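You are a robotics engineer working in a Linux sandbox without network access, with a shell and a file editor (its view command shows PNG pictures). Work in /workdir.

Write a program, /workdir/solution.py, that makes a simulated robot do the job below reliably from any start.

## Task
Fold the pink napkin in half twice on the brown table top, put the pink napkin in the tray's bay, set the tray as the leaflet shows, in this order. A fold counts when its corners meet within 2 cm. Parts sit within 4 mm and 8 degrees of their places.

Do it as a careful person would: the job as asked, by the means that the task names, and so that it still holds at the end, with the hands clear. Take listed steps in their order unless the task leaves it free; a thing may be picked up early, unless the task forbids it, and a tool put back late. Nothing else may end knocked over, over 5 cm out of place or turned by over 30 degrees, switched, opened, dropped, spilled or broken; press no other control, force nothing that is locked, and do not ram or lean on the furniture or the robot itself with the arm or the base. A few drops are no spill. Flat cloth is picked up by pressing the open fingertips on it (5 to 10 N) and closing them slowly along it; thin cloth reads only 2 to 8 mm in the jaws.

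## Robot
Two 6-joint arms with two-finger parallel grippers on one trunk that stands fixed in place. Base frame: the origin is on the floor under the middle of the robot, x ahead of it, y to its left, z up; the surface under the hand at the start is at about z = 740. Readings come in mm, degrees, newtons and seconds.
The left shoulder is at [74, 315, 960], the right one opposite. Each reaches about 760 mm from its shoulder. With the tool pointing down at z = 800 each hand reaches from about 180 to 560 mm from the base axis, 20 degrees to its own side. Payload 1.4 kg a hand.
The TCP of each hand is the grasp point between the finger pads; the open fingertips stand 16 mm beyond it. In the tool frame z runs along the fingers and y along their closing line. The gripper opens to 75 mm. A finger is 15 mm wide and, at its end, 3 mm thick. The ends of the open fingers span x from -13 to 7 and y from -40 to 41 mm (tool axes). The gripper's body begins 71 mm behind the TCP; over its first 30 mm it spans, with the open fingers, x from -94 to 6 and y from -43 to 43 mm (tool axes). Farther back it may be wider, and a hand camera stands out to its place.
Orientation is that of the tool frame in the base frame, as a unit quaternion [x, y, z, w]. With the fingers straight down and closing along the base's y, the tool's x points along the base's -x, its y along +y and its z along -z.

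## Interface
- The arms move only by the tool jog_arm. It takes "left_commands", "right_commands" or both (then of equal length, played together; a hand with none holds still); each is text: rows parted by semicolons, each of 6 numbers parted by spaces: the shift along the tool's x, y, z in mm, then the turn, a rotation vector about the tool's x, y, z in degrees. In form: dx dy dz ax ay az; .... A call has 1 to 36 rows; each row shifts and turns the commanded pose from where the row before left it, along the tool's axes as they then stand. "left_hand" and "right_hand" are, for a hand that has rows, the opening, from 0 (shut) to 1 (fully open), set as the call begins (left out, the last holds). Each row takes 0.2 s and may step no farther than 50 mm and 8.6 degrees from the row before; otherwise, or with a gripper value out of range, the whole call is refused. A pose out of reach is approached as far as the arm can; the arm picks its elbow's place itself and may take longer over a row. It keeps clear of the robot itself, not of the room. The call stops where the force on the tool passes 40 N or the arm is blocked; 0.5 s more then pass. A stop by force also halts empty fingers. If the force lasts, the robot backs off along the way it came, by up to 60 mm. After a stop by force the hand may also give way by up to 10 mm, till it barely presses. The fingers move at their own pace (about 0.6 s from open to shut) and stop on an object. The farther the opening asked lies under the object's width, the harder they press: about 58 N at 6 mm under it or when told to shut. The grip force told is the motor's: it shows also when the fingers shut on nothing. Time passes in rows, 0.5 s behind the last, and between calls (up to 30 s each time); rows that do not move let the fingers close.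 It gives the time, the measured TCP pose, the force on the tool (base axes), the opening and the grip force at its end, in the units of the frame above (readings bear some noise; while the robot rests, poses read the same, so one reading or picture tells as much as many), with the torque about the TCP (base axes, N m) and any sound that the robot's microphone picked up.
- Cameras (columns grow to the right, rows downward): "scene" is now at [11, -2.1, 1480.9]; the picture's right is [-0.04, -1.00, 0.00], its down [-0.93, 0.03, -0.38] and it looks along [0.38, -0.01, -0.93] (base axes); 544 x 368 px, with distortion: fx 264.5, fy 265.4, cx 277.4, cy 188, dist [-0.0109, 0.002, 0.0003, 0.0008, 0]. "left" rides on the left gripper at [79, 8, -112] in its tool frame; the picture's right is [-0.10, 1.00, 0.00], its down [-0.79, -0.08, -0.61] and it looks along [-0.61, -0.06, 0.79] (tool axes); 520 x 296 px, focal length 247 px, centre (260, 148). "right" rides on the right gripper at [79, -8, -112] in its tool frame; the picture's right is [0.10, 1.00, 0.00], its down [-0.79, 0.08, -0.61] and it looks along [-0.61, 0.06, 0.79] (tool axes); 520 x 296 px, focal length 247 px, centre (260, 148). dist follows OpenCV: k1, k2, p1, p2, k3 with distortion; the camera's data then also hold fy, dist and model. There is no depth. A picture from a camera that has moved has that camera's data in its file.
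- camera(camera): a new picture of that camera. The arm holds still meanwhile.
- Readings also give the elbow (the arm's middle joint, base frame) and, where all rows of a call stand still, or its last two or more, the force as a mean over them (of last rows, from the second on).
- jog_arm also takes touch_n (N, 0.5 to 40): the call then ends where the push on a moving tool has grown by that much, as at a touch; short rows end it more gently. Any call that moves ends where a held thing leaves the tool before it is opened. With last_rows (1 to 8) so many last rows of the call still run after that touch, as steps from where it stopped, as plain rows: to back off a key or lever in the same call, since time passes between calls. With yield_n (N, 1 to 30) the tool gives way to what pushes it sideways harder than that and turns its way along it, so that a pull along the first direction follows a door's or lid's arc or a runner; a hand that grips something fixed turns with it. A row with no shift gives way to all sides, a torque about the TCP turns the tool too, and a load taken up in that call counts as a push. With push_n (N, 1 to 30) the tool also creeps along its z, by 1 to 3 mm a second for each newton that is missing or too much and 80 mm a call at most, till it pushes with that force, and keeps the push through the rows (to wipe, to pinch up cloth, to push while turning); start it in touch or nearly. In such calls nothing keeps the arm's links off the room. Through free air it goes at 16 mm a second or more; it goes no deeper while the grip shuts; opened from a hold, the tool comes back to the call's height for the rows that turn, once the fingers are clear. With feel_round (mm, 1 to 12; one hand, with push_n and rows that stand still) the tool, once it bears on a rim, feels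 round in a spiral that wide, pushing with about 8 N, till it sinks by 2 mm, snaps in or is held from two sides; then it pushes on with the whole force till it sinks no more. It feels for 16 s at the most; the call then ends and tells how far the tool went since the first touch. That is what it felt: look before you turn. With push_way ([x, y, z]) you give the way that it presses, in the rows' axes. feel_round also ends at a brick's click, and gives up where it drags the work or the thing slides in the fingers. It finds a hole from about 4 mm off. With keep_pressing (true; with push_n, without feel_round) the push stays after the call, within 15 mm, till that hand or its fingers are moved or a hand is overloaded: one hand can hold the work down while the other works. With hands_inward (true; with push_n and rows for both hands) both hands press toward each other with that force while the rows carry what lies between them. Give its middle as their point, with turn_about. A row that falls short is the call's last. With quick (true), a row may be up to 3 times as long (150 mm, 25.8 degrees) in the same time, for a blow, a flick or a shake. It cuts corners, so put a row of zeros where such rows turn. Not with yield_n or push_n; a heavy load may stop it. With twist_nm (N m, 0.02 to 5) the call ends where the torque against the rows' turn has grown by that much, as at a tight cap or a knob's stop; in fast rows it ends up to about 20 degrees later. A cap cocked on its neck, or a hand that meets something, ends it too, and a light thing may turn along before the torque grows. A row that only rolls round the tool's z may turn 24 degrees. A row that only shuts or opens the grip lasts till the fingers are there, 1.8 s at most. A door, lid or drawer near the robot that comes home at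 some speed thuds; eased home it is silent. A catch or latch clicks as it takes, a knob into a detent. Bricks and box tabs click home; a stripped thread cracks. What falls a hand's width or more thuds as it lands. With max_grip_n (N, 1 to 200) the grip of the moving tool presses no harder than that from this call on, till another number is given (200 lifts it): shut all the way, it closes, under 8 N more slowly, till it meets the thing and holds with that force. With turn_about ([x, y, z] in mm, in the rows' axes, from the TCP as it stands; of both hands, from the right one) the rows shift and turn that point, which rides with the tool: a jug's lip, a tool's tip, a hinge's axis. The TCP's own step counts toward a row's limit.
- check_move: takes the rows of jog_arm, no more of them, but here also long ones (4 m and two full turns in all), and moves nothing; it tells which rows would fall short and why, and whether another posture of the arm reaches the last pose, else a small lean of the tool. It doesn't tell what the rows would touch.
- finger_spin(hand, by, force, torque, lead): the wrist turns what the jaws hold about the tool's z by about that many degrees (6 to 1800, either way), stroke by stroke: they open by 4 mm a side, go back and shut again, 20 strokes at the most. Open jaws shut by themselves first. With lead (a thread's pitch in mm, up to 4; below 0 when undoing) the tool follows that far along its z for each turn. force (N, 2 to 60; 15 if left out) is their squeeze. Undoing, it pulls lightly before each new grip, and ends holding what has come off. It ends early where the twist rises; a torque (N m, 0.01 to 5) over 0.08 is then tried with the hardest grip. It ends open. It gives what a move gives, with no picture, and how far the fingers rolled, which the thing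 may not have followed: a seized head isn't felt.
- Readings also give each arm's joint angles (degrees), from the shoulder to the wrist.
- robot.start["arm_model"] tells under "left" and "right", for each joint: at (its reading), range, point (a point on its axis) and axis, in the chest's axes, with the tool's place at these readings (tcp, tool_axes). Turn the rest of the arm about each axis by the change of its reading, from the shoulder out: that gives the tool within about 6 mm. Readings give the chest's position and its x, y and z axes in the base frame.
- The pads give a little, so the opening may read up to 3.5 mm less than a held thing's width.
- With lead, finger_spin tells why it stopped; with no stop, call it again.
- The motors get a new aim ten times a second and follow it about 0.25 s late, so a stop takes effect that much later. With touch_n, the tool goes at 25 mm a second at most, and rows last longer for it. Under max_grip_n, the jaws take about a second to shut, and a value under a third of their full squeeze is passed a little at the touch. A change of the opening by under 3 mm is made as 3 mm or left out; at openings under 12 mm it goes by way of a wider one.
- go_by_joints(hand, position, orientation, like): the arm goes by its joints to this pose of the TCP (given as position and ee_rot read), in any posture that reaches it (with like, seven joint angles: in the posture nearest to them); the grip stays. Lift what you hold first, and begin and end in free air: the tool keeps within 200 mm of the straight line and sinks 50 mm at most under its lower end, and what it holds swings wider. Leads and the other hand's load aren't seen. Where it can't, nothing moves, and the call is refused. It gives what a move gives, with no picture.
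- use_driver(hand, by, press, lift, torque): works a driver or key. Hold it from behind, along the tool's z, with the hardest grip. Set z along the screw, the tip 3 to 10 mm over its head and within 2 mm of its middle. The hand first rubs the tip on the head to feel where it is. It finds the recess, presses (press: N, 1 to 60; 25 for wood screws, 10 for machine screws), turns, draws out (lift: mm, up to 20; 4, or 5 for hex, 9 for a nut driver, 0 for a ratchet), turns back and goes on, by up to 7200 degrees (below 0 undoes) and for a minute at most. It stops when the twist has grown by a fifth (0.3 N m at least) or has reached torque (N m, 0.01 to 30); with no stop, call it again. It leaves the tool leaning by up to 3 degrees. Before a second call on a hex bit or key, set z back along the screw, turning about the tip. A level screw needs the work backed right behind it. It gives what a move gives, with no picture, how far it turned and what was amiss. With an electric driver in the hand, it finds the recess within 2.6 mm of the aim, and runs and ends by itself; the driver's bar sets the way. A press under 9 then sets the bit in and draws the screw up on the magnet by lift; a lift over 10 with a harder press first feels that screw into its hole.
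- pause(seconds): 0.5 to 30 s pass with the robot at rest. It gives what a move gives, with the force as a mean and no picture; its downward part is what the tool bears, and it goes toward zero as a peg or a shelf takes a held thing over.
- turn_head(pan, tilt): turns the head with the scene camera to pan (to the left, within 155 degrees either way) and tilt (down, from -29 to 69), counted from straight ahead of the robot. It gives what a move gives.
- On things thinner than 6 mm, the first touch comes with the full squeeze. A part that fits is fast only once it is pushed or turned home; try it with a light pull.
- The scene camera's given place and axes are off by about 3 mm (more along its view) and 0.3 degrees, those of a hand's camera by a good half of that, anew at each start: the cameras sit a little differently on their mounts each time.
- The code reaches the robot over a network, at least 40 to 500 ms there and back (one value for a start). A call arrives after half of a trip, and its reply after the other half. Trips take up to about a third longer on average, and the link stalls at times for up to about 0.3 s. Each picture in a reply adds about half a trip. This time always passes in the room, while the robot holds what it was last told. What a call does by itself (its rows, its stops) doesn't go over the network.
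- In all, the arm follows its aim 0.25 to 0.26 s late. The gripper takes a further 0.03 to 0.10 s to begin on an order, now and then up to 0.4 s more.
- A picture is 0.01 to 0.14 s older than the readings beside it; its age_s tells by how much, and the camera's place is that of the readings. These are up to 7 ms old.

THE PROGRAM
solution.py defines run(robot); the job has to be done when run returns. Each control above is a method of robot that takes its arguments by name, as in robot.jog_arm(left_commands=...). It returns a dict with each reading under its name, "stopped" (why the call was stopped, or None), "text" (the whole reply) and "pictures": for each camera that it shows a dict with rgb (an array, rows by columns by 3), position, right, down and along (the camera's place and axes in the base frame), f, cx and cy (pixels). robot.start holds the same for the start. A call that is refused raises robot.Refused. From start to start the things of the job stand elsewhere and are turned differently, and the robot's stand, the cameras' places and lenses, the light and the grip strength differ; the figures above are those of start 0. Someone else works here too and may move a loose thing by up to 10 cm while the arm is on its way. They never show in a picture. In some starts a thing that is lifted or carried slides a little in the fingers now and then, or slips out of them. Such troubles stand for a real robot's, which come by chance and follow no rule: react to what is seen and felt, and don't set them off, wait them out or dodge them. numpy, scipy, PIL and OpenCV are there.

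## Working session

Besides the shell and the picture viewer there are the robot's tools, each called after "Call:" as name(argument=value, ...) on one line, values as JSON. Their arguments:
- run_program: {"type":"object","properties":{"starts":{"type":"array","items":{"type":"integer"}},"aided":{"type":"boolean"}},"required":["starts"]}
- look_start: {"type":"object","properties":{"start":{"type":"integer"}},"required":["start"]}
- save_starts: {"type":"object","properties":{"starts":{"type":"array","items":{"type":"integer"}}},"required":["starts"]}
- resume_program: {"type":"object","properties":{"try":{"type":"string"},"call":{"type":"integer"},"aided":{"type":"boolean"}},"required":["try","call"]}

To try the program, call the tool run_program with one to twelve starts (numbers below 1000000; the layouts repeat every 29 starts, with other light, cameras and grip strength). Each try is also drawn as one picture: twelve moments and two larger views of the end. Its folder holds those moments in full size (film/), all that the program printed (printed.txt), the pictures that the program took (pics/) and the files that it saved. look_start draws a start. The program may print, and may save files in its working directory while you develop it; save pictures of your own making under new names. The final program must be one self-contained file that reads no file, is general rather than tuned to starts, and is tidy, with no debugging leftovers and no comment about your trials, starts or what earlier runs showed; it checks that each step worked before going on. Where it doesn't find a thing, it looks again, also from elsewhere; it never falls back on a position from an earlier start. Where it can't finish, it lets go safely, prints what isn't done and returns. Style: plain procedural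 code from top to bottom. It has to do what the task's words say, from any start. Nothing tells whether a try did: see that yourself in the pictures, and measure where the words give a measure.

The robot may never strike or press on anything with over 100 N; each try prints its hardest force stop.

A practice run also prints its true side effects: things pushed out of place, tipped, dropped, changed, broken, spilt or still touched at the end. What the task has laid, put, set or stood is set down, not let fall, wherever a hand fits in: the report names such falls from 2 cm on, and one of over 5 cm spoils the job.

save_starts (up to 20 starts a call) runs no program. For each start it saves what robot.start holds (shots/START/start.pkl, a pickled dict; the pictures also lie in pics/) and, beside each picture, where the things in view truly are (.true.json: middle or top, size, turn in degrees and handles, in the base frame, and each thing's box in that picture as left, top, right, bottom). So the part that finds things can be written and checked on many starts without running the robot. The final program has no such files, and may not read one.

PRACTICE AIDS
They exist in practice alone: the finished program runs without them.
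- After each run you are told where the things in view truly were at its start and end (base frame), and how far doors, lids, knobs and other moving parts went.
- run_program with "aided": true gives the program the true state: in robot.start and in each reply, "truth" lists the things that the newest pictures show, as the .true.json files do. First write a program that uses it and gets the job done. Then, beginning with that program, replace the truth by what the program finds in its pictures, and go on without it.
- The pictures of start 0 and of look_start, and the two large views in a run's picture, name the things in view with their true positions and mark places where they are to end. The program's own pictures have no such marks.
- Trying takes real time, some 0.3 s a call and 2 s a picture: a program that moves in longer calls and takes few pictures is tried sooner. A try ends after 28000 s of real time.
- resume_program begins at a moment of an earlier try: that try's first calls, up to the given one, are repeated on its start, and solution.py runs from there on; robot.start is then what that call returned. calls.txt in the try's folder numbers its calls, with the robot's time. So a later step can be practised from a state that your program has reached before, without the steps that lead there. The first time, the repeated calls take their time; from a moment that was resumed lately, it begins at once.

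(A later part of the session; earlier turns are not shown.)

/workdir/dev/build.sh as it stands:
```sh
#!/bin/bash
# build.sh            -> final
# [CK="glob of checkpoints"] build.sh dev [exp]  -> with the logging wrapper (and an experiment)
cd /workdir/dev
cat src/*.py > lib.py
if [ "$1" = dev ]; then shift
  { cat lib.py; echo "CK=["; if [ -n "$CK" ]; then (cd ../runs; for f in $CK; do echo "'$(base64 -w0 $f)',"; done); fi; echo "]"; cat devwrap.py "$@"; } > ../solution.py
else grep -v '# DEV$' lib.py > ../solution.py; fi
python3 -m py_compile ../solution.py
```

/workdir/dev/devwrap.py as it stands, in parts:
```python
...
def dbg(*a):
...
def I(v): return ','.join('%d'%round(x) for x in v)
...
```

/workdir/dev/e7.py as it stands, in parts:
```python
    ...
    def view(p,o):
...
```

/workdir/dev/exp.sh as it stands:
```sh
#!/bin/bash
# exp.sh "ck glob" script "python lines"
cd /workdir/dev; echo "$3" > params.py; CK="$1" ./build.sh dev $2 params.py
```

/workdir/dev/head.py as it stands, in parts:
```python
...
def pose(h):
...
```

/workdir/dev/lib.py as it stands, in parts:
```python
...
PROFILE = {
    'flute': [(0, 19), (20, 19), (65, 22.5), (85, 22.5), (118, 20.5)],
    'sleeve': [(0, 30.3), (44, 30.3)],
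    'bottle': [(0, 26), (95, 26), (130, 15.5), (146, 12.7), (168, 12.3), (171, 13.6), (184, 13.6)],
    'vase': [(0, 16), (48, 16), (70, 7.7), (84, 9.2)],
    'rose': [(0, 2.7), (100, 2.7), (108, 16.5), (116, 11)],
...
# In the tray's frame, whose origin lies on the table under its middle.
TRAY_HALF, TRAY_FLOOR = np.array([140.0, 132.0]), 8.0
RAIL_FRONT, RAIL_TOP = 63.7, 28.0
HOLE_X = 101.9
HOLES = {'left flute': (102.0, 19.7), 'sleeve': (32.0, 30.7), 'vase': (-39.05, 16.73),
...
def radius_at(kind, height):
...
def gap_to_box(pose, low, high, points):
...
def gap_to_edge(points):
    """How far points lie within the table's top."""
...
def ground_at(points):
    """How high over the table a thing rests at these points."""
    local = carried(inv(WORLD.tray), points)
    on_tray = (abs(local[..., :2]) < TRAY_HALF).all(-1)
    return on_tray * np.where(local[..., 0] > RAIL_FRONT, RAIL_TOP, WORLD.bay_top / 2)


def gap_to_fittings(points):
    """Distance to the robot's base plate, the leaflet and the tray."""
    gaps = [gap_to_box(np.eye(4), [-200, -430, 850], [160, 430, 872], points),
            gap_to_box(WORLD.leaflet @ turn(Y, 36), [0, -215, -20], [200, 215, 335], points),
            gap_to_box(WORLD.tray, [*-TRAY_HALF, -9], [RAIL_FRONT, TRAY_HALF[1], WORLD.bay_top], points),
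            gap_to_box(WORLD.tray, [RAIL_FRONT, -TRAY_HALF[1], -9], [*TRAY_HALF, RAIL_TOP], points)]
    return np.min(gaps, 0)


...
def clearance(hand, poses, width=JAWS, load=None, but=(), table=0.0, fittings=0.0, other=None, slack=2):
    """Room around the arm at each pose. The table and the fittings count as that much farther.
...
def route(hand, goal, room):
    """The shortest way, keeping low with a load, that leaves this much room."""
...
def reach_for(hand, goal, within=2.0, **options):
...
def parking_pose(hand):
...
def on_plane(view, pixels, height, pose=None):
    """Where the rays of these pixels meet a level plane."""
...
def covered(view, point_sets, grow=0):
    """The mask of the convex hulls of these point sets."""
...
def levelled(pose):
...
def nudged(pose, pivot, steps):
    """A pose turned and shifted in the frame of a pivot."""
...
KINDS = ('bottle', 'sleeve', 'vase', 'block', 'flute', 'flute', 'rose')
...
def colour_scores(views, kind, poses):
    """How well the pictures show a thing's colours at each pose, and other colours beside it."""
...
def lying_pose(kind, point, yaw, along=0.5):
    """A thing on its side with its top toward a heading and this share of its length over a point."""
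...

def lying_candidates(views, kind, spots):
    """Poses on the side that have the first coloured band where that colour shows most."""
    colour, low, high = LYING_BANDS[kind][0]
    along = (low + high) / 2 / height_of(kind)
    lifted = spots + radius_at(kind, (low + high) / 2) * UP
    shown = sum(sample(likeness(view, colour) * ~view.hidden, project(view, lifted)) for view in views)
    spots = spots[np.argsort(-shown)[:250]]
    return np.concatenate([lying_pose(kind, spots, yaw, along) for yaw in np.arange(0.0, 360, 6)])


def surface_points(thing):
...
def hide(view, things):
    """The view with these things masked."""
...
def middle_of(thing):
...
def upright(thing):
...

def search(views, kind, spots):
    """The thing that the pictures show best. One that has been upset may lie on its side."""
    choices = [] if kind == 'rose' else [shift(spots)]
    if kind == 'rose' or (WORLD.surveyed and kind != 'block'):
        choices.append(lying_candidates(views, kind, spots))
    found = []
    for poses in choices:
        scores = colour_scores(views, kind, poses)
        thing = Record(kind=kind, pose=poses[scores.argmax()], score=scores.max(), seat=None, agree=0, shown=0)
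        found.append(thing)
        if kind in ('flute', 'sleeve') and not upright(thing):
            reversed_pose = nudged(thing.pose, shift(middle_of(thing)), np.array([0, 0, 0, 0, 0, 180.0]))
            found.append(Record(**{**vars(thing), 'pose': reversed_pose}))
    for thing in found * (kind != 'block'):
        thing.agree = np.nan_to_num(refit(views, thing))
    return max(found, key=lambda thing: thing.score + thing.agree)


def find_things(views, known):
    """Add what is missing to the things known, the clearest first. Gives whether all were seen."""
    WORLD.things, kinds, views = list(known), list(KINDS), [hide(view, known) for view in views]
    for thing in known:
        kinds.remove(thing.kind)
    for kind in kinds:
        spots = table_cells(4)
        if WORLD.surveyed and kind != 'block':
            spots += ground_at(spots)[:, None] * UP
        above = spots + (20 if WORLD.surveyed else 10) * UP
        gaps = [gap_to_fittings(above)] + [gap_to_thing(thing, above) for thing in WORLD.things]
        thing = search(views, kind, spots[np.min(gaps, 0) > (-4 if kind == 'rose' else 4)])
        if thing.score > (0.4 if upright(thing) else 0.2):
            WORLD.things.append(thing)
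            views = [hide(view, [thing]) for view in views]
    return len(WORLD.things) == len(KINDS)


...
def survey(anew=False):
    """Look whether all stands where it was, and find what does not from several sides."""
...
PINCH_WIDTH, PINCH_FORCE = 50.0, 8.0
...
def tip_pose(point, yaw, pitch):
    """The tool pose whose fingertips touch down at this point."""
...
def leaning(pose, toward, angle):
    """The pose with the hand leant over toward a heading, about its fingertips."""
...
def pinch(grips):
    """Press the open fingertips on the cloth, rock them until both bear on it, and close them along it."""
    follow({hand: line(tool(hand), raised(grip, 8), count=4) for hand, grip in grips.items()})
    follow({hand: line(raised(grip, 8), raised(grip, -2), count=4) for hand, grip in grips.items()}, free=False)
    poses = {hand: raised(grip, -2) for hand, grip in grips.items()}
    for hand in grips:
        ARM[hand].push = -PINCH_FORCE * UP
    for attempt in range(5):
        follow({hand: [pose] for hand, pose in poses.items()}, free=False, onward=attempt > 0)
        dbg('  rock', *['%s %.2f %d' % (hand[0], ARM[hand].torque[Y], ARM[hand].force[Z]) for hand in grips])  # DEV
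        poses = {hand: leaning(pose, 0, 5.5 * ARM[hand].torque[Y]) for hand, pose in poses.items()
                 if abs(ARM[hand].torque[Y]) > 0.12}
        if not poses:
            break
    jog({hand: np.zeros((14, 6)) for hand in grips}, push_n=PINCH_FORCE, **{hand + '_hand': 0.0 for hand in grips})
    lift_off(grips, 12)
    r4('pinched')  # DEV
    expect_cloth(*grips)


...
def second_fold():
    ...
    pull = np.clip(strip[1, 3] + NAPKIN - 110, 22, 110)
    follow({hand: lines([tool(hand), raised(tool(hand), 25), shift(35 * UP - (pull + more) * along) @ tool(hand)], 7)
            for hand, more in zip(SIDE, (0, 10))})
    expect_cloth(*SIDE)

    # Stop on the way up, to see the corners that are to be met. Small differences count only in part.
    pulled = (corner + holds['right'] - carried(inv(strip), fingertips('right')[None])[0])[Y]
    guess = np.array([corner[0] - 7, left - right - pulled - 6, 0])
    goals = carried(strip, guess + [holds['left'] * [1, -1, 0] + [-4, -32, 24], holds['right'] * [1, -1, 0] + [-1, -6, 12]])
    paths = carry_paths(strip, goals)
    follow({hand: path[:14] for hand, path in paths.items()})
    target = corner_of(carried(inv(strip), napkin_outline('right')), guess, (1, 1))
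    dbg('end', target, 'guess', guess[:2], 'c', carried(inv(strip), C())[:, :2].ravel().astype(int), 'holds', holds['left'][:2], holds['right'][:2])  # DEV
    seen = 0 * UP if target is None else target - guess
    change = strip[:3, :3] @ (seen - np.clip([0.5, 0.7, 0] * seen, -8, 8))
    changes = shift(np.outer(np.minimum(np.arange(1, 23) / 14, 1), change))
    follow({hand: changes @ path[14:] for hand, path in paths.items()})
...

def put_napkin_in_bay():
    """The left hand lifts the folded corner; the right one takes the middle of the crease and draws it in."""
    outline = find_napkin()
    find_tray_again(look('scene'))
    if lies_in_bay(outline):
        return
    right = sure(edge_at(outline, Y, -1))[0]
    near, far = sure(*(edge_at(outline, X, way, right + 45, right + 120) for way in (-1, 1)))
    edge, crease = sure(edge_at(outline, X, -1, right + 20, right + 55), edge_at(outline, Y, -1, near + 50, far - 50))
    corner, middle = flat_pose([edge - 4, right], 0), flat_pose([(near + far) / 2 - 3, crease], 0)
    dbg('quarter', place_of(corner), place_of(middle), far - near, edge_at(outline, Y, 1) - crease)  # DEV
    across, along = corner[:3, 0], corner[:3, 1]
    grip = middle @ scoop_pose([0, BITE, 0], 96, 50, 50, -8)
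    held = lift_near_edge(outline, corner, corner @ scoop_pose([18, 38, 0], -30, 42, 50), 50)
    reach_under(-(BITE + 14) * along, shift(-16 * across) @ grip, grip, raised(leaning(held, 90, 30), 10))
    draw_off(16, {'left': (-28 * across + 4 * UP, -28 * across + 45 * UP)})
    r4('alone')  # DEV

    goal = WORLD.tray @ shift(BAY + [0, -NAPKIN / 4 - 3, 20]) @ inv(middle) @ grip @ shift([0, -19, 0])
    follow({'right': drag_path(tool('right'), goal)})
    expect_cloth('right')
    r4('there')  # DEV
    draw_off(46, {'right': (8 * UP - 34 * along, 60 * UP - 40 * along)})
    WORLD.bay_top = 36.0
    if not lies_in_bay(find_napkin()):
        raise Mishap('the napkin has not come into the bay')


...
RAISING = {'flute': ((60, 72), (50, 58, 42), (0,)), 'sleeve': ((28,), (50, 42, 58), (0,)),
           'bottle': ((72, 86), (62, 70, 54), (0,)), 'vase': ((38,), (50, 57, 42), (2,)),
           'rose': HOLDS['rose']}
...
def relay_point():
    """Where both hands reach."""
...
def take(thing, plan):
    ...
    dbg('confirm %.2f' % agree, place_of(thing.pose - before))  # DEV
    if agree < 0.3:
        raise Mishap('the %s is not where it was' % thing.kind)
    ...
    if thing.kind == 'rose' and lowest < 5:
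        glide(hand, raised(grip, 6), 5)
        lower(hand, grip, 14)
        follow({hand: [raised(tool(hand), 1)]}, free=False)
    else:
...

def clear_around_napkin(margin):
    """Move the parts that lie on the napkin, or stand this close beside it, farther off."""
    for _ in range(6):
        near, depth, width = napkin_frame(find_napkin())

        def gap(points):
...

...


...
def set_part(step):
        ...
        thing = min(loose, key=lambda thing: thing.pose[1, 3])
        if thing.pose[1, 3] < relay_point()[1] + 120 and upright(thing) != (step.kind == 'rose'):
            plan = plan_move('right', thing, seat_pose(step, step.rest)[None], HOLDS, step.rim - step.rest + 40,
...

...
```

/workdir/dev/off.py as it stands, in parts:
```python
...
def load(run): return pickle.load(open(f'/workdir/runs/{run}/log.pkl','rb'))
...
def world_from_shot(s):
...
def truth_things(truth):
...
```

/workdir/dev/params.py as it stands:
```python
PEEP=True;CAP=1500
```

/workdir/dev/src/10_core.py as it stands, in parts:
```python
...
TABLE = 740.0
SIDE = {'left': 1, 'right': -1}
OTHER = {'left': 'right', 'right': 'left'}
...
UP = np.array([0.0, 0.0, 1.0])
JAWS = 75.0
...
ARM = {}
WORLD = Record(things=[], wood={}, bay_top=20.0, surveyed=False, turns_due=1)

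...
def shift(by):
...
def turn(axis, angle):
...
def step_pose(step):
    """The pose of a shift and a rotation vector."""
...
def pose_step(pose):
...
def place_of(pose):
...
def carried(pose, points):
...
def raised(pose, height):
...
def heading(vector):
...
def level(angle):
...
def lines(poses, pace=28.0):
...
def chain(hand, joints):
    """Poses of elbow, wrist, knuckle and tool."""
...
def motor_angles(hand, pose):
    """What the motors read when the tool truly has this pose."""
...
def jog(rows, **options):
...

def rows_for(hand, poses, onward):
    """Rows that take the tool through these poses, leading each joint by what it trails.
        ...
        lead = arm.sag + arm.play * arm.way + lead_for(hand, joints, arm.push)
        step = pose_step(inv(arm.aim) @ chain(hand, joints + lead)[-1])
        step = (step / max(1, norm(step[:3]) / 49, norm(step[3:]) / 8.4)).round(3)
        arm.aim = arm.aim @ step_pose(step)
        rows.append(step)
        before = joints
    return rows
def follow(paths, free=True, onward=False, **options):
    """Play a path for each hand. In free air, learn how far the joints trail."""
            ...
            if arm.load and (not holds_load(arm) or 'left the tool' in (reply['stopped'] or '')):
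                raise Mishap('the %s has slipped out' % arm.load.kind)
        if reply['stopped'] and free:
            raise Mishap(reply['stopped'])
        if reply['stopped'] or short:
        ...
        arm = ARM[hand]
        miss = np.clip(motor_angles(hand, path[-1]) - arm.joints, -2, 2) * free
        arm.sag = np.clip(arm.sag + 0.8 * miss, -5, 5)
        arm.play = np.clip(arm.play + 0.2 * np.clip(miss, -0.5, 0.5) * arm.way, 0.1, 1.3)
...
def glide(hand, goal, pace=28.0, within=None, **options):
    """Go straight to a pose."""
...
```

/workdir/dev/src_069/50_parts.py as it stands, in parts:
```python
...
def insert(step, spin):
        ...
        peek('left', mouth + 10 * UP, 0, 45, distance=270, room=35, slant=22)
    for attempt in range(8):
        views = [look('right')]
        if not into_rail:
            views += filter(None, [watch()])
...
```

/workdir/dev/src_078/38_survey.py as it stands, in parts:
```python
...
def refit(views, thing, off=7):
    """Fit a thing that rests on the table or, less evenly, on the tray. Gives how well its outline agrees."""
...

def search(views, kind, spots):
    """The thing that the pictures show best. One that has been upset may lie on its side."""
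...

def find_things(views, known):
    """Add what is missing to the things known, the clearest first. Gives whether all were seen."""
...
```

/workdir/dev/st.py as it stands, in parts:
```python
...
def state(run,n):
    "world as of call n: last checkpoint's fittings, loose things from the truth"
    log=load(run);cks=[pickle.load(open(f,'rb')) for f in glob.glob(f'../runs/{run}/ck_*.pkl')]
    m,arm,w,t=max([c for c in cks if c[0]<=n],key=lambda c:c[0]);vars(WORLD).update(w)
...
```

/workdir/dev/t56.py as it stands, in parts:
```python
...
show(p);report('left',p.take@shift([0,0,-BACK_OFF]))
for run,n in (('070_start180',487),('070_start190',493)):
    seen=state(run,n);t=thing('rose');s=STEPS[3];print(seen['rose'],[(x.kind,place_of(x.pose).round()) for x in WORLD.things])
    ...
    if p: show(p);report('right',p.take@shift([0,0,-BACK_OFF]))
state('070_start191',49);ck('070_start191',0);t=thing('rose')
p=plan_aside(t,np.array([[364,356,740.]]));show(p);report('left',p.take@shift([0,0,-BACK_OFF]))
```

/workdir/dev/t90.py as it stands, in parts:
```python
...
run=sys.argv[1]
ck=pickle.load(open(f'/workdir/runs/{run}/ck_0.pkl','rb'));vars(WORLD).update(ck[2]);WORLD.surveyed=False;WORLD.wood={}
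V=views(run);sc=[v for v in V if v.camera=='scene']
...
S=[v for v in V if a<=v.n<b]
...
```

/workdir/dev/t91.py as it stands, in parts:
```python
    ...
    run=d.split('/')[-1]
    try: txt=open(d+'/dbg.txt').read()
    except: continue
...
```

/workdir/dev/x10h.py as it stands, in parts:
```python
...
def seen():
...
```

View /tmp/m.png

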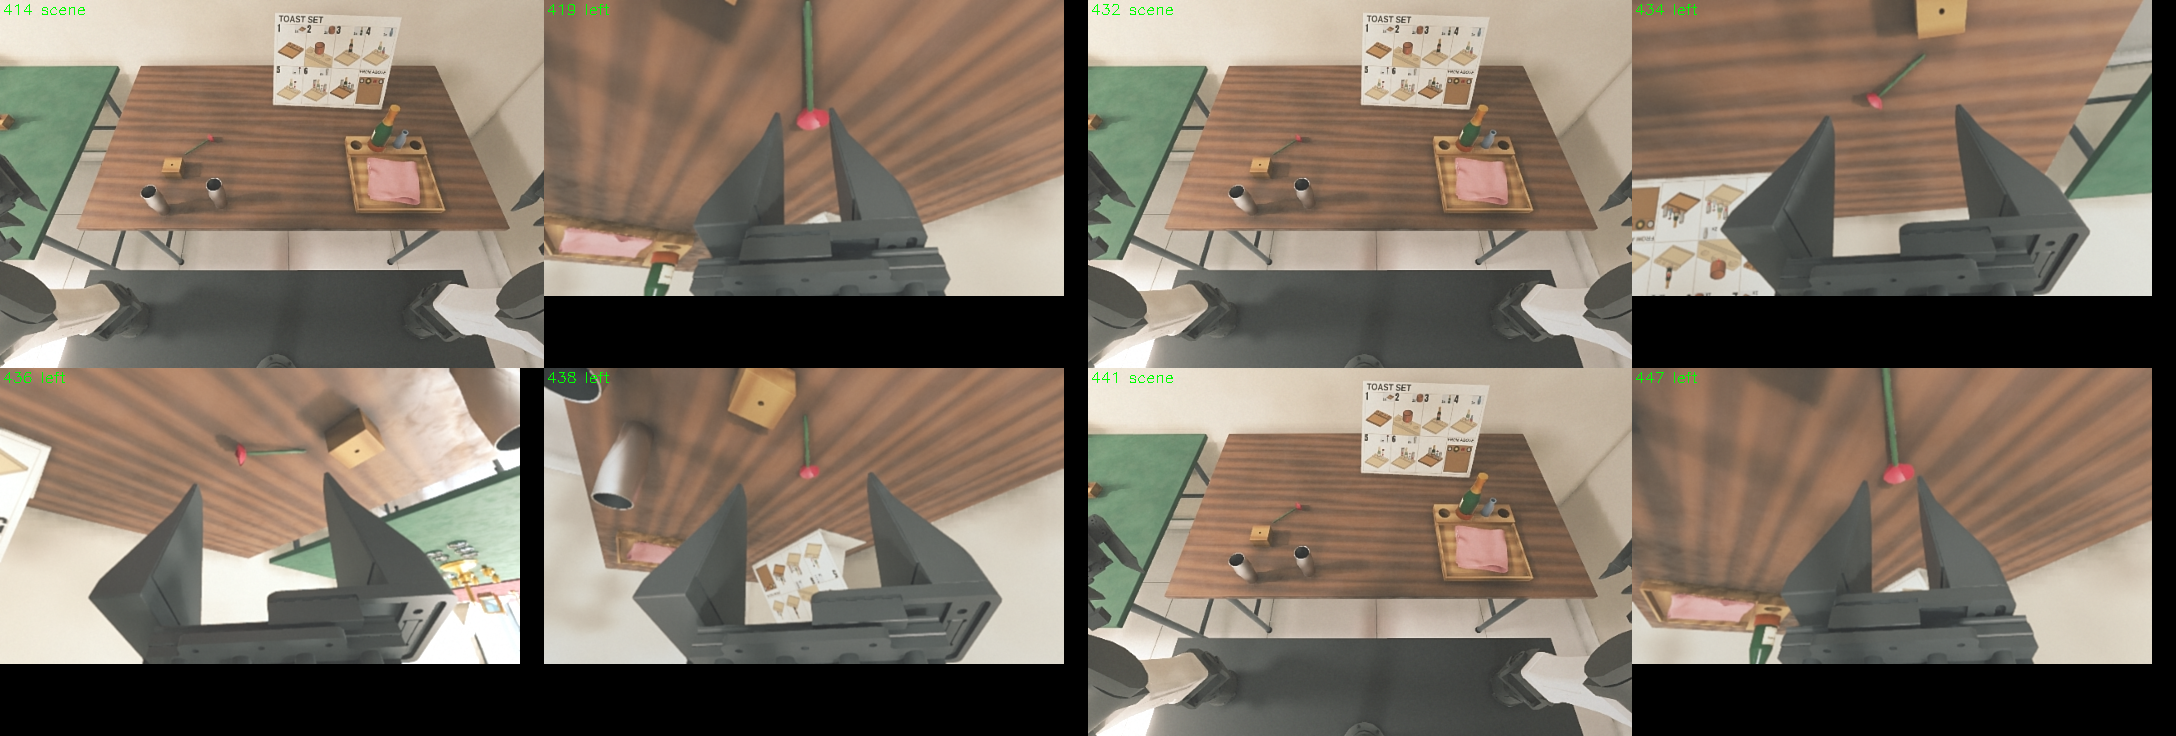

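```bash
cd /workdir/dev; python3 - <<'E'
import re
def sub(f,a,b):
    s=open('src/'+f).read();assert s.count(a)==1,(f,a,s.count(a));open('src/'+f,'w').write(s.replace(a,b))
# core
sub('10_core.py',"""        miss = np.clip(motor_angles(hand, path[-1]) - arm.joints, -2, 2) * free
""","""        miss = motor_angles(hand, path[-1]) - arm.joints
        miss *= free / max(1, abs(miss).max() / 2)
""")
sub('10_core.py',"WORLD = Record(things=[], wood={}, bay_top=20.0, surveyed=False, turns_due=1)","WORLD = Record(things=[], wood={}, napkin_in_bay=False, surveyed=False, turns_due=1)")
sub('20_plan.py',"TRAY_HALF, TRAY_FLOOR = np.array([140.0, 132.0]), 8.0\n","TRAY_HALF, TRAY_FLOOR = np.array([140.0, 132.0]), 8.0\nWALL_TOP, NAPKIN_TOP = 20.0, 36.0\n")
sub('20_plan.py',"RAIL_TOP, WORLD.bay_top / 2)","RAIL_TOP, TRAY_FLOOR + 6)")
sub('20_plan.py','''    gaps = [gap_to_box(np.eye(4)''','''    bay_top = NAPKIN_TOP if WORLD.napkin_in_bay else WALL_TOP
    gaps = [gap_to_box(np.eye(4)''')
sub('20_plan.py',"TRAY_HALF[1], WORLD.bay_top]","TRAY_HALF[1], bay_top]")
sub('40_napkin.py',"    WORLD.bay_top = 36.0\n","    WORLD.napkin_in_bay = True\n")
s=open('src/10_core.py').read().replace('napkin_in_bay','mind_napkin');open('src/10_core.py','w').write(s)
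for f in ('20_plan.py','40_napkin.py'):
    s=open('src/'+f).read().replace('WORLD.napkin_in_bay','WORLD.mind_napkin');open('src/'+f,'w').write(s)
# pinch
sub('40_napkin.py','''    poses = {hand: raised(grip, -2) for hand, grip in grips.items()}
    for hand in grips:
        ARM[hand].push = -PINCH_FORCE * UP
    for attempt in range(5):
        follow({hand: [pose] for hand, pose in poses.items()}, free=False, onward=attempt > 0)
        dbg('  rock', *['%s %.2f %d' % (hand[0], ARM[hand].torque[Y], ARM[hand].force[Z]) for hand in grips])  # DEV
        poses = {hand: leaning(pose, 0, 5.5 * ARM[hand].torque[Y]) for hand, pose in poses.items()
                 if abs(ARM[hand].torque[Y]) > 0.12}
        if not poses:
            break
''','''    for hand in grips:
        ARM[hand].push = -PINCH_FORCE * UP
    follow({hand: [raised(grip, -2)] for hand, grip in grips.items()}, free=False)
    for gain in (6, 5, 4, 3):
        dbg('  rock', *['%s %.2f %d' % (hand[0], ARM[hand].torque[Y], ARM[hand].force[Z]) for hand in grips])  # DEV
        rows = {hand: [row_to(hand, leaning(ARM[hand].aim, 0, gain * ARM[hand].torque[Y])), np.zeros(6)]
                for hand in grips if abs(ARM[hand].torque[Y]) > 0.11}
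        if rows:
            jog(rows)
    dbg('  rock', *['%s %.2f %d' % (hand[0], ARM[hand].torque[Y], ARM[hand].force[Z]) for hand in grips])  # DEV
''')
sub('10_core.py','''def rows_for(hand, poses, onward):''','''def row_to(hand, aim):
    """The row that takes the commanded pose to this aim, as far as one row may."""
    arm = ARM[hand]
    step = pose_step(inv(arm.aim) @ aim)
    step = (step / max(1, norm(step[:3]) / 49, norm(step[3:]) / 8.4)).round(3)
    arm.aim = arm.aim @ step_pose(step)
    return step


def rows_for(hand, poses, onward):''')
sub('10_core.py','''        step = pose_step(inv(arm.aim) @ chain(hand, joints + lead)[-1])
        step = (step / max(1, norm(step[:3]) / 49, norm(step[3:]) / 8.4)).round(3)
        arm.aim = arm.aim @ step_pose(step)
        rows.append(step)
''','''        rows.append(row_to(hand, chain(hand, joints + lead)[-1]))
''')
sub('40_napkin.py',"+ [-1, -6, 12]])","+ [-1, -7, 16]])")
# survey
sub('36_things.py' if 'def search' in open('src/36_things.py').read() else '38_survey.py','''    choices = [] if kind == 'rose' else [shift(spots)]
    if kind == 'rose' or (WORLD.surveyed and kind != 'block'):
        choices.append(lying_candidates(views, kind, spots))
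    found = []
    for poses in choices:
        scores = colour_scores(views, kind, poses)
''','''    choices = [] if kind == 'rose' else [(views, shift(spots))]
    if kind == 'rose' or (WORLD.surveyed and kind != 'block'):
        tops = [table_top(view) for view in views]
        choices.append((tops, lying_candidates(tops, kind, spots)))
    found = []
    for pictures, poses in choices:
        scores = colour_scores(pictures, kind, poses)
''')
sub('38_survey.py','''def lying_candidates(''','''def table_top(view):
    """The view with the leaflet and all that lies beyond the table masked."""
    pixels = np.dstack(np.indices(view.hidden.shape)[::-1])
    board = carried(WORLD.leaflet @ turn(Y, 36), np.array(list(product((0, 40), (-215, 215), (0, 335)))))
    beyond = gap_to_edge(on_plane(view, pixels, TABLE)) < 4
    return Record(**{**vars(view), 'hidden': view.hidden | beyond | covered(view, [board], 2)})


def lying_candidates(''')
sub('38_survey.py','''        if thing.score > (0.4 if upright(thing) else 0.2):
            WORLD.things.append(thing)
            views = [hide(view, [thing]) for view in views]
    return len(WORLD.things) == len(KINDS)
''','''        if thing.score > 0.18 and thing.score + thing.agree > 0.4:
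            WORLD.things.append(thing)
            views = [hide(view, [thing]) for view in views]
    return len(WORLD.things) == len(KINDS) and all(
        thing.kind == 'block' or (thing.agree > 0.28 and thing.score + thing.agree > 0.68)
        for thing in WORLD.things[len(known):])
''')
sub('38_survey.py',"Gives whether all were seen.","Gives whether all were clearly seen.")
# rake
sub('50_parts.py','''def clear_around_napkin(''','''def rake_free(thing):
    """Draw a lying thing off what it lies against, with the open fingers astride it and above the tray's wall."""
    height, yaw = RAISING[thing.kind][0][0], heading(thing.pose[:3, 2])
    width = min(2 * radius_at(thing.kind, height) + 20, JAWS)
    spot = place_of(levelled(thing.pose @ shift(height * UP)))
    way = max(45 * level(yaw + np.array([90, -90])), key=lambda way: gap_to_fittings(surface_points(thing) + way).mean())
    for tips, pitch, facing, hand in product((WALL_TOP + 3, RAIL_TOP + 2), (0, 15, -15, 30, -30), (0, 180), SIDE):
        poses = shift([50 * UP, 0 * UP, way, way + 50 * UP]) @ tip_pose(spot + tips * UP, yaw + facing, pitch)
        if clearance(hand, poses, width, but=[thing], fittings=7, other=parking_pose(OTHER[hand]), slack=5).min() > 7:
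            dbg('rake', hand, thing.kind, I(spot), I(way), tips, pitch)  # DEV
            reach_for(hand, poses[0], **{hand + '_hand': width / JAWS})
            follow({hand: lines(poses, 5)}, free=False)
            thing.shown = np.inf
            return True
    return False


def clear_around_napkin(''')
sub('50_parts.py','''    for _ in range(6):
        survey()
''','''    for attempt in range(8):
        survey()
''')
sub('50_parts.py','''        if thing.pose[1, 3] < relay_point()[1] + 120''','''        # For a thing that has fallen by the tray, the hand has to come close to the napkin.
        gap = gap_to_fittings(surface_points(thing)).min()
        WORLD.mind_napkin = gap > 30
        if attempt < 2 and gap < 16 and not upright(thing) and not ground_at(middle_of(thing)[None])[0] and rake_free(thing):
            continue
        if thing.pose[1, 3] < relay_point()[1] + 120''')
sub('50_parts.py',"        glide(hand, raised(grip, 6), 5)\n","        glide(hand, raised(grip, 6), 5, free=False)\n")
E
grep -n "bay_top" *.py src/*.py | grep -v "^lib.py" | head; ./build.sh; python3 t90.py 078_start436 2>&1 | head -4 | cut -c1-250
cat > t92.py <<'E'
from off import *
import glob,re
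# t92.py run ck scene_n last_n : re-find offline what a survey had lost
def again(run,n):
    d='/workdir/runs/'+run
    cks=[pickle.load(open(f,'rb')) for f in glob.glob(d+'/ck_*.pkl')];ck=max([c for c in cks if c[0]<n],key=lambda c:c[0])
    V=[v for v in views(run) if v.n>=n];b=([v.n for v in V[1:] if v.camera=='scene']+[9999])[0];S=[v for v in V if v.n<b]
    T=truth_things(S[0].truth);vars(WORLD).update(ck[2]);WORLD.mind_napkin=True
    ly=[u for u in T if u.kind!='rose' and u.pose[2,2]<.8]
    if not ly: return
    known=[Record(kind=u.kind,pose=u.pose,seat=None) for u in T if u not in [] and u is not ly[0]] if 0 else [Record(kind=u.kind,pose=u.pose,seat=None) for u in T if u is not ly[0]]
    o=[]
    for k in (1,len(S)):
        ok=find_things(S[:k],known);t=[t for t in WORLD.things[len(known):] if t.kind==ly[0].kind]
        o.append('%d: %s '%(k,ok)+' '.join('%.2f/%.2f d%d a%d'%(t.score,t.agree,norm((middle_of(t)-ly[0].c)),np.degrees(np.arccos(np.clip(t.pose[:3,2]@ly[0].pose[:3,2],-1,1)))) for t in t))
    print(run,n,ly[0].kind,ly[0].c,len(known),*o,flush=True)
for d in sorted(sum([glob.glob('/workdir/runs/'+g) for g in sys.argv[1:]],[])):
    try: txt=open(d+'/dbg.txt').read()
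    except: continue
    for m in list(re.finditer(r'slipped out\n(?:.*\n){0,3}?#(\d+) t\d+ survey lost',txt))[:2]:
        try: again(d.split('/')[-1],int(m.group(1)))
        except Exception as e: print(d,'EXC',repr(e))
E
time python3 t92.py '07*' '069*'
```

```text
t49.py:3:    world_from_shot(s);WORLD.bay_top=36
t57.py:19:    nap=world_from_shot(s);WORLD.bay_top=36;WORLD.surveyed=True;out=[];n=0
t58.py:3:nap=world_from_shot(2);WORLD.bay_top=36;WORLD.surveyed=True
t68.py:7:    O=[box(world_from_shot(s))];out=[];E=[];WORLD.bay_top=20
x41.py:18:    WORLD.bay_top = 36.0
src/20_plan.py:88:    bay_top = NAPKIN_TOP if WORLD.mind_napkin else WALL_TOP
src/20_plan.py:91:            gap_to_box(WORLD.tray, [*-TRAY_HALF, -9], [RAIL_FRONT, TRAY_HALF[1], bay_top], points),
   bottle 0.42 0.58 d5   sleeve 0.38 0.63 d4   vase 0.72 0.86 d5   block 0.56 0.00 d1   flute 0.77 0.84 d2   flute 0.75 0.85 d3   rose 0.36 0.59 d2
   bottle 0.46 0.51 d4   sleeve 0.23 0.55 d4   vase 0.75 0.37 d8   block 0.63 0.00 d16   flute 0.79 0.55 d3   flute 0.78 0.68 d2   rose 0.37 0.70 d6
   bottle 0.52 0.46 d4   sleeve 0.35 0.59 d3   vase 0.79 0.35 d10   block 0.64 0.00 d7   flute 0.82 0.60 d2   flute 0.81 0.44 d6   rose 0.37 0.71 d6
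   bottle 0.34 0.44 d4   sleeve 0.31 0.53 d3   vase 0.64 0.30 d11   block 0.49 0.00 d6   flute 0.80 0.50 d2   flute 0.77 0.42 d6   rose 0.30 0.67 d6
069_start155 808 flute [ 482. -205.  762.] 6 1: True 0.71/0.77 d12 a82 7: True 0.72/0.65 d3 a80
078_start438 649 flute [534. -66. 762.] 6 1: True 0.67/0.67 d11 a75 4: True 0.78/0.58 d12 a76
078_start440 468 vase [ 364. -222.  755.] 6 1: True 0.55/0.87 d5 a94 4: True 0.67/0.79 d3 a93
078_start440 563 vase [ 381. -231.  755.] 6 1: True 0.57/0.75 d4 a86 13: True 0.67/0.62 d3 a85
real	0m41.881s
user	1m3.903s
sys	0m1.713s
```

```bash
cd /workdir/dev; sed -i 's/^for d in sorted/if __name__=="__main__":\n  for d in sorted/; s/^    try: txt=/    try: txt=/' t92.py; python3 - <<'E'
from t92 import *
again('078_start438',769);again('078_start438',780)
for r,n in (('070_start180',None),('074_start224',None),('075_start309',None),('076_start367',None),('078_start436',None),('070_start191',None)):
    txt=open('/workdir/runs/'+r+'/dbg.txt').read()
    for m in re.finditer(r'#(\d+) t\d+ survey lost.*\n#\d+ t\d+ \d .*(fl|va|bo|sl)_',txt):
        try: again(r,int(m.group(1)))
        except Exception as e: print(r,repr(e))
E
cat > t93.py <<'E'
from off import *
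# rake feasibility: things lying along the tray's walls
L.dbg=lambda *a: OUT.append(' '.join(map(str,a[1:2]+a[-2:])))
L.follow=lambda *a,**k: True
def rf(hand,goal,**k):
    ok=any(route(hand,goal,r) for r in (25,8,2));OUT.append('' if ok else 'NOWAY')
L.reach_for=rf
for s in (0,1,4,8):
    world_from_shot(s);WORLD.things=[];WORLD.mind_napkin=False;print(s,place_of(WORLD.tray))
    for kind in ('vase','flute','bottle','rose'):
        r=max(p[1] for p in PROFILE[kind]);OUT=[]
        for x,y,yaw in ((-60,132+r,0),(-60,132+r,180),(60,132+r,0),(-140-r,40,90),(140+r,40,90),(-40,-132-r,0)):
            t=Record(kind=kind,seat=None,pose=lying_pose(kind,place_of(WORLD.tray@shift([x,y,0])),heading(WORLD.tray[:3,0])+yaw));WORLD.things=[t]
            if not rake_free(t): OUT.append('--')
            OUT.append('|')
        print('  ',kind,*OUT)
E
python3 t93.py
```

```text
078_start438 769 flute [468. 208. 762.] 6 1: True 0.57/0.58 d8 a89 4: True 0.68/0.42 d5 a96
078_start438 780 flute [468. 208. 762.] 6 1: True 0.57/0.70 d15 a81 4: False 0.58/0.13 d472 a87
074_start224 237 bottle [434. 508. 766.] 6 1: True 0.36/0.54 d3 a90 4: True 0.38/0.43 d8 a91
074_start224 275 bottle [434. 508. 766.] 6 1: True 0.36/0.56 d3 a90 19: True 0.38/0.35 d5 a91
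078_start436 94 bottle [175. -68. 766.] 6 1: True 0.32/0.46 d70 a90 8: False 0.34/0.24 d35 a98
078_start436 153 bottle [407. 321. 766.] 6 1: True 0.55/0.53 d1 a91 8: True 0.60/0.40 d5 a90
078_start436 291 bottle [407. 321. 766.] 6 1: True 0.55/0.51 d1 a91 4: True 0.55/0.46 d1 a91
0 [ 400. -225.  740.]Traceback (most recent call last):
  File "/workdir/dev/t93.py", line 14, in <module>
    if not rake_free(t): OUT.append('--')
           ~~~~~~~~~^^^
  File "/workdir/dev/lib.py", line 1879, in rake_free
    dbg('rake', hand, thing.kind, I(spot), I(way), tips, pitch)  # DEV
                                  ^
NameError: name 'I' is not defined
```

```bash
cd /workdir/dev; python3 - <<'E'
def sub(f,a,b):
    s=open('src/'+f).read();assert s.count(a)==1,(f,a,s.count(a));open('src/'+f,'w').write(s.replace(a,b))
s=open('src/38_survey.py').read()
a=s.index("    found = []\n    for pictures");b=s.index("def find_things")
s=s[:a]+'''    found = []
    for pictures, poses in choices:
        scores = colour_scores(pictures, kind, poses)
        for _ in range(3):
            pose = poses[scores.argmax()]
            for angle in (0, 180) if kind in ('flute', 'sleeve') and pose[2, 2] < 0.8 else (0,):
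                thing = Record(kind=kind, pose=pose, score=scores.max(), seat=None, shown=0)
                thing.pose = nudged(pose, shift(middle_of(thing)), np.array([0.0, 0, 0, 0, 0, angle]))
                thing.agree = 0 if kind == 'block' else np.nan_to_num(refit(views, thing))
                found.append(thing)
            if any(map(is_clear, found)):
                break
            scores[norm(place_of(poses - pose), axis=1) < 50] = 0
    return max(found, key=lambda thing: thing.score + thing.agree)


'''+s[b:]
open('src/38_survey.py','w').write(s)
sub('38_survey.py','''def search(''','''def is_clear(thing):
    """Whether both its colours and its outline speak for a thing that has been found."""
    return thing.kind == 'block' or (thing.agree > 0.28 and thing.score + thing.agree > 0.68)


def search(''')
sub('38_survey.py','''all(
        thing.kind == 'block' or (thing.agree > 0.28 and thing.score + thing.agree > 0.68)
        for thing in WORLD.things[len(known):])''','all(map(is_clear, WORLD.things[len(known):]))')
E
./build.sh; sed -i 's/^L.follow=/L.I=lambda v:""\nL.follow=/' t93.py; python3 t93.py; python3 - <<'E'
from t92 import *
again('078_start438',780);again('078_start436',94)
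E
```

```text
0 [ 400. -225.  740.]
   vase left 23.0 0  | left 23.0 0  | right 23.0 0  | -- | -- | right 23.0 0  |
   flute left 23.0 0  | left 23.0 0  | left 23.0 30  | -- | -- | right 23.0 0  |
   bottle left 23.0 0  | left 23.0 0  | right 23.0 0  | -- | -- | right 23.0 0  |
   rose right 23.0 0  | left 23.0 0  | right 30.0 15  | -- | -- | right 23.0 0  |
1 [ 350. -325.  740.]
   vase right 23.0 0  | right 23.0 0  | right 23.0 0  | -- | right 30.0 0  | right 23.0 0  |
   flute right 23.0 0  | right 23.0 0  | right 23.0 -15  | -- | right 30.0 0  | right 23.0 0  |
   bottle right 23.0 0  | right 23.0 0  | right 23.0 0  | -- | right 30.0 0  | right 23.0 0  |
   rose right 23.0 0  | right 23.0 0  | right 30.0 0  | -- | right 30.0 0  | right 23.0 0  |
4 [ 500. -325.  740.]
   vase right 23.0 0  | right 23.0 0  | right 23.0 30  | right 23.0 0  | -- | right 23.0 0  |
   flute right 23.0 0  | right 23.0 0  | right 23.0 30  | right 23.0 0  | -- | right 23.0 0  |
   bottle right 23.0 0  | right 23.0 0  | right 23.0 15  | right 23.0 0  | -- | right 23.0 0  |
   rose right 23.0 0  | right 23.0 0  | right 30.0 30  | right 23.0 0  | -- | right 23.0 15  |
8 [ 500. -325.  740.]
   vase right 23.0 0  | right 23.0 0  | right 23.0 30  | right 23.0 0  | -- | right 23.0 0  |
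   flute right 23.0 0  | right 23.0 0  | right 23.0 30  | right 23.0 0  | -- | right 23.0 0  |
   bottle right 23.0 0  | right 23.0 0  | right 23.0 15  | right 23.0 0  | -- | right 23.0 0  |
   rose right 23.0 0  | right 23.0 0  | right 30.0 30  | right 23.0 0  | -- | right 23.0 15  |
078_start438 780 flute [468. 208. 762.] 6 1: True 0.57/0.70 d15 a81 4: False 0.58/0.13 d472 a87
078_start436 94 bottle [175. -68. 766.] 6 1: True 0.32/0.46 d70 a90 8: False 0.34/0.24 d35 a98
```

```bash
cd /workdir/dev; cat > t94.py <<'E'
from off import *
import glob
# the first survey offline, as the program would do it with the views it has
L.dbg=lambda *a:0
for d in sorted(sum([glob.glob('/workdir/runs/'+g) for g in sys.argv[1:]],[])):
    run=d.split('/')[-1]
    try: ck=pickle.load(open(d+'/ck_0.pkl','rb'))
    except: continue
    V=[v for v in views(run) if v.n<70];sc=[v for v in V if v.camera=='scene']
    a=[v.n for v in sc if v.n>15][0];b=[v.n for v in sc if v.n>a][0]
    S=[v for v in V if a<=v.n<b]
    T=truth_things(load(run)[0][2]['truth']);vars(WORLD).update(ck[2]);WORLD.surveyed=False;WORLD.wood={}
    for k in (4,6,len(S)):
        ok=find_things(S[:k],[])
        if ok or k>=len(S): break
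    print(run,k,len(S),ok,' '.join('%s %d/%d %d'%(t.kind[:2],100*t.score,100*t.agree,min([norm((u.c-middle_of(t))[:2]) for u in T if u.kind==t.kind],default=-1)) for t in WORLD.things),flush=True)
E
(python3 t94.py '078*' > /tmp/a.txt &  python3 t94.py '077*' > /tmp/b.txt; wait); cat /tmp/a.txt /tmp/b.txt
```

```text
078_start435 4 4 True bo 63/57 15 sl 58/58 8 va 60/64 9 bl 66/0 12 fl 84/47 9 fl 82/68 14 ro 35/61 8
078_start436 4 8 True bo 45/51 4 sl 22/54 4 va 75/36 8 bl 63/0 16 fl 78/54 3 fl 78/68 2 ro 36/70 6
078_start438 4 4 True bo 49/47 11 sl 57/32 1 va 61/56 4 bl 62/0 6 fl 75/54 1 fl 71/35 7 ro 49/52 6
078_start440 4 4 True bo 59/55 5 sl 68/50 4 va 63/77 3 bl 74/0 10 fl 76/52 0 fl 79/48 3 ro 65/52 3
078_start444 4 4 True bo 55/44 3 sl 78/46 2 va 77/41 4 bl 70/0 5 fl 82/49 5 fl 77/42 8 ro 40/59 10
078_start445 4 4 True bo 45/56 1 sl 57/39 7 va 64/55 9 bl 72/0 3 fl 77/44 6 fl 75/59 13 ro 51/58 1
078_start447 4 4 True bo 53/50 9 sl 58/32 8 va 70/52 7 bl 67/0 9 fl 78/51 7 fl 75/63 7 ro 45/41 9
078_start450 4 4 True bo 52/42 2 sl 53/32 0 va 76/68 1 bl 67/0 1 fl 75/54 2 fl 73/34 1 ro 51/55 0
078_start452 4 4 False bo 47/45 4 sl 68/30 5 va 69/70 5 bl 75/0 12 fl 71/37 11 fl 67/40 10 ro 34/32 101
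078_start458 4 4 True bo 46/66 4 sl 60/50 5 va 57/73 4 bl 79/0 2 fl 85/65 5 fl 73/38 3 ro 53/49 3
078_start462 4 4 True bo 45/46 3 sl 68/43 5 va 59/48 5 bl 65/0 8 fl 74/52 1 fl 73/39 1 ro 58/55 5
078_start468 4 4 True bo 53/57 3 sl 64/61 2 va 65/82 2 bl 70/0 15 fl 82/57 5 fl 77/53 3 ro 63/54 3
077_start379 4 4 True bo 63/49 8 sl 72/47 5 va 65/72 3 bl 77/0 5 fl 80/74 6 fl 65/56 2 ro 54/53 4
077_start381 4 4 True bo 53/59 6 sl 72/52 10 va 69/59 8 bl 73/0 14 fl 86/58 11 fl 80/53 6 ro 63/63 6
077_start389 4 4 True bo 52/54 5 sl 66/40 1 va 69/70 5 bl 72/0 5 fl 82/66 1 fl 80/70 3 ro 48/35 0
077_start398 4 4 True bo 58/47 5 sl 48/49 9 va 74/46 6 bl 71/0 7 fl 87/48 2 fl 83/59 1 ro 58/63 10
077_start401 4 4 True bo 57/49 10 sl 74/40 11 va 79/49 11 bl 71/0 6 fl 78/60 8 fl 74/42 11 ro 63/50 9
077_start408 4 4 True bo 67/45 6 sl 76/37 7 va 65/59 5 bl 74/0 13 fl 78/81 9 fl 63/46 7 ro 50/42 4
077_start410 4 4 True bo 55/56 2 sl 79/57 2 va 68/77 3 bl 74/0 10 fl 88/60 2 fl 81/63 1 ro 62/55 1
077_start418 4 4 True bo 53/48 4 sl 61/33 12 va 70/70 4 bl 73/0 7 fl 81/46 9 fl 79/60 2 ro 47/38 10
077_start427 4 4 True bo 60/43 5 sl 68/41 4 va 72/86 14 bl 73/0 14 fl 85/47 12 fl 81/52 10 ro 58/57 6
077_start430 4 4 True bo 56/52 3 sl 66/49 4 va 78/52 2 bl 77/0 12 fl 82/65 1 fl 67/52 3 ro 64/56 2
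077_start437 4 4 True bo 66/49 4 sl 75/45 6 va 66/74 7 bl 76/0 12 fl 81/77 3 fl 63/47 8 ro 53/57 5
077_start439 4 4 True bo 51/51 5 sl 68/53 4 va 68/70 4 bl 72/0 12 fl 86/51 4 fl 81/62 5 ro 65/61 4
```

```bash
cd /workdir/dev; cp -r src src_079; ./exp.sh "" none.py "CAP=1900"; cat none.py; tail -3 ../solution.py
```

```text
    if PEEP: look('right');dbg('PEEP',tag)

CAP=1900
```

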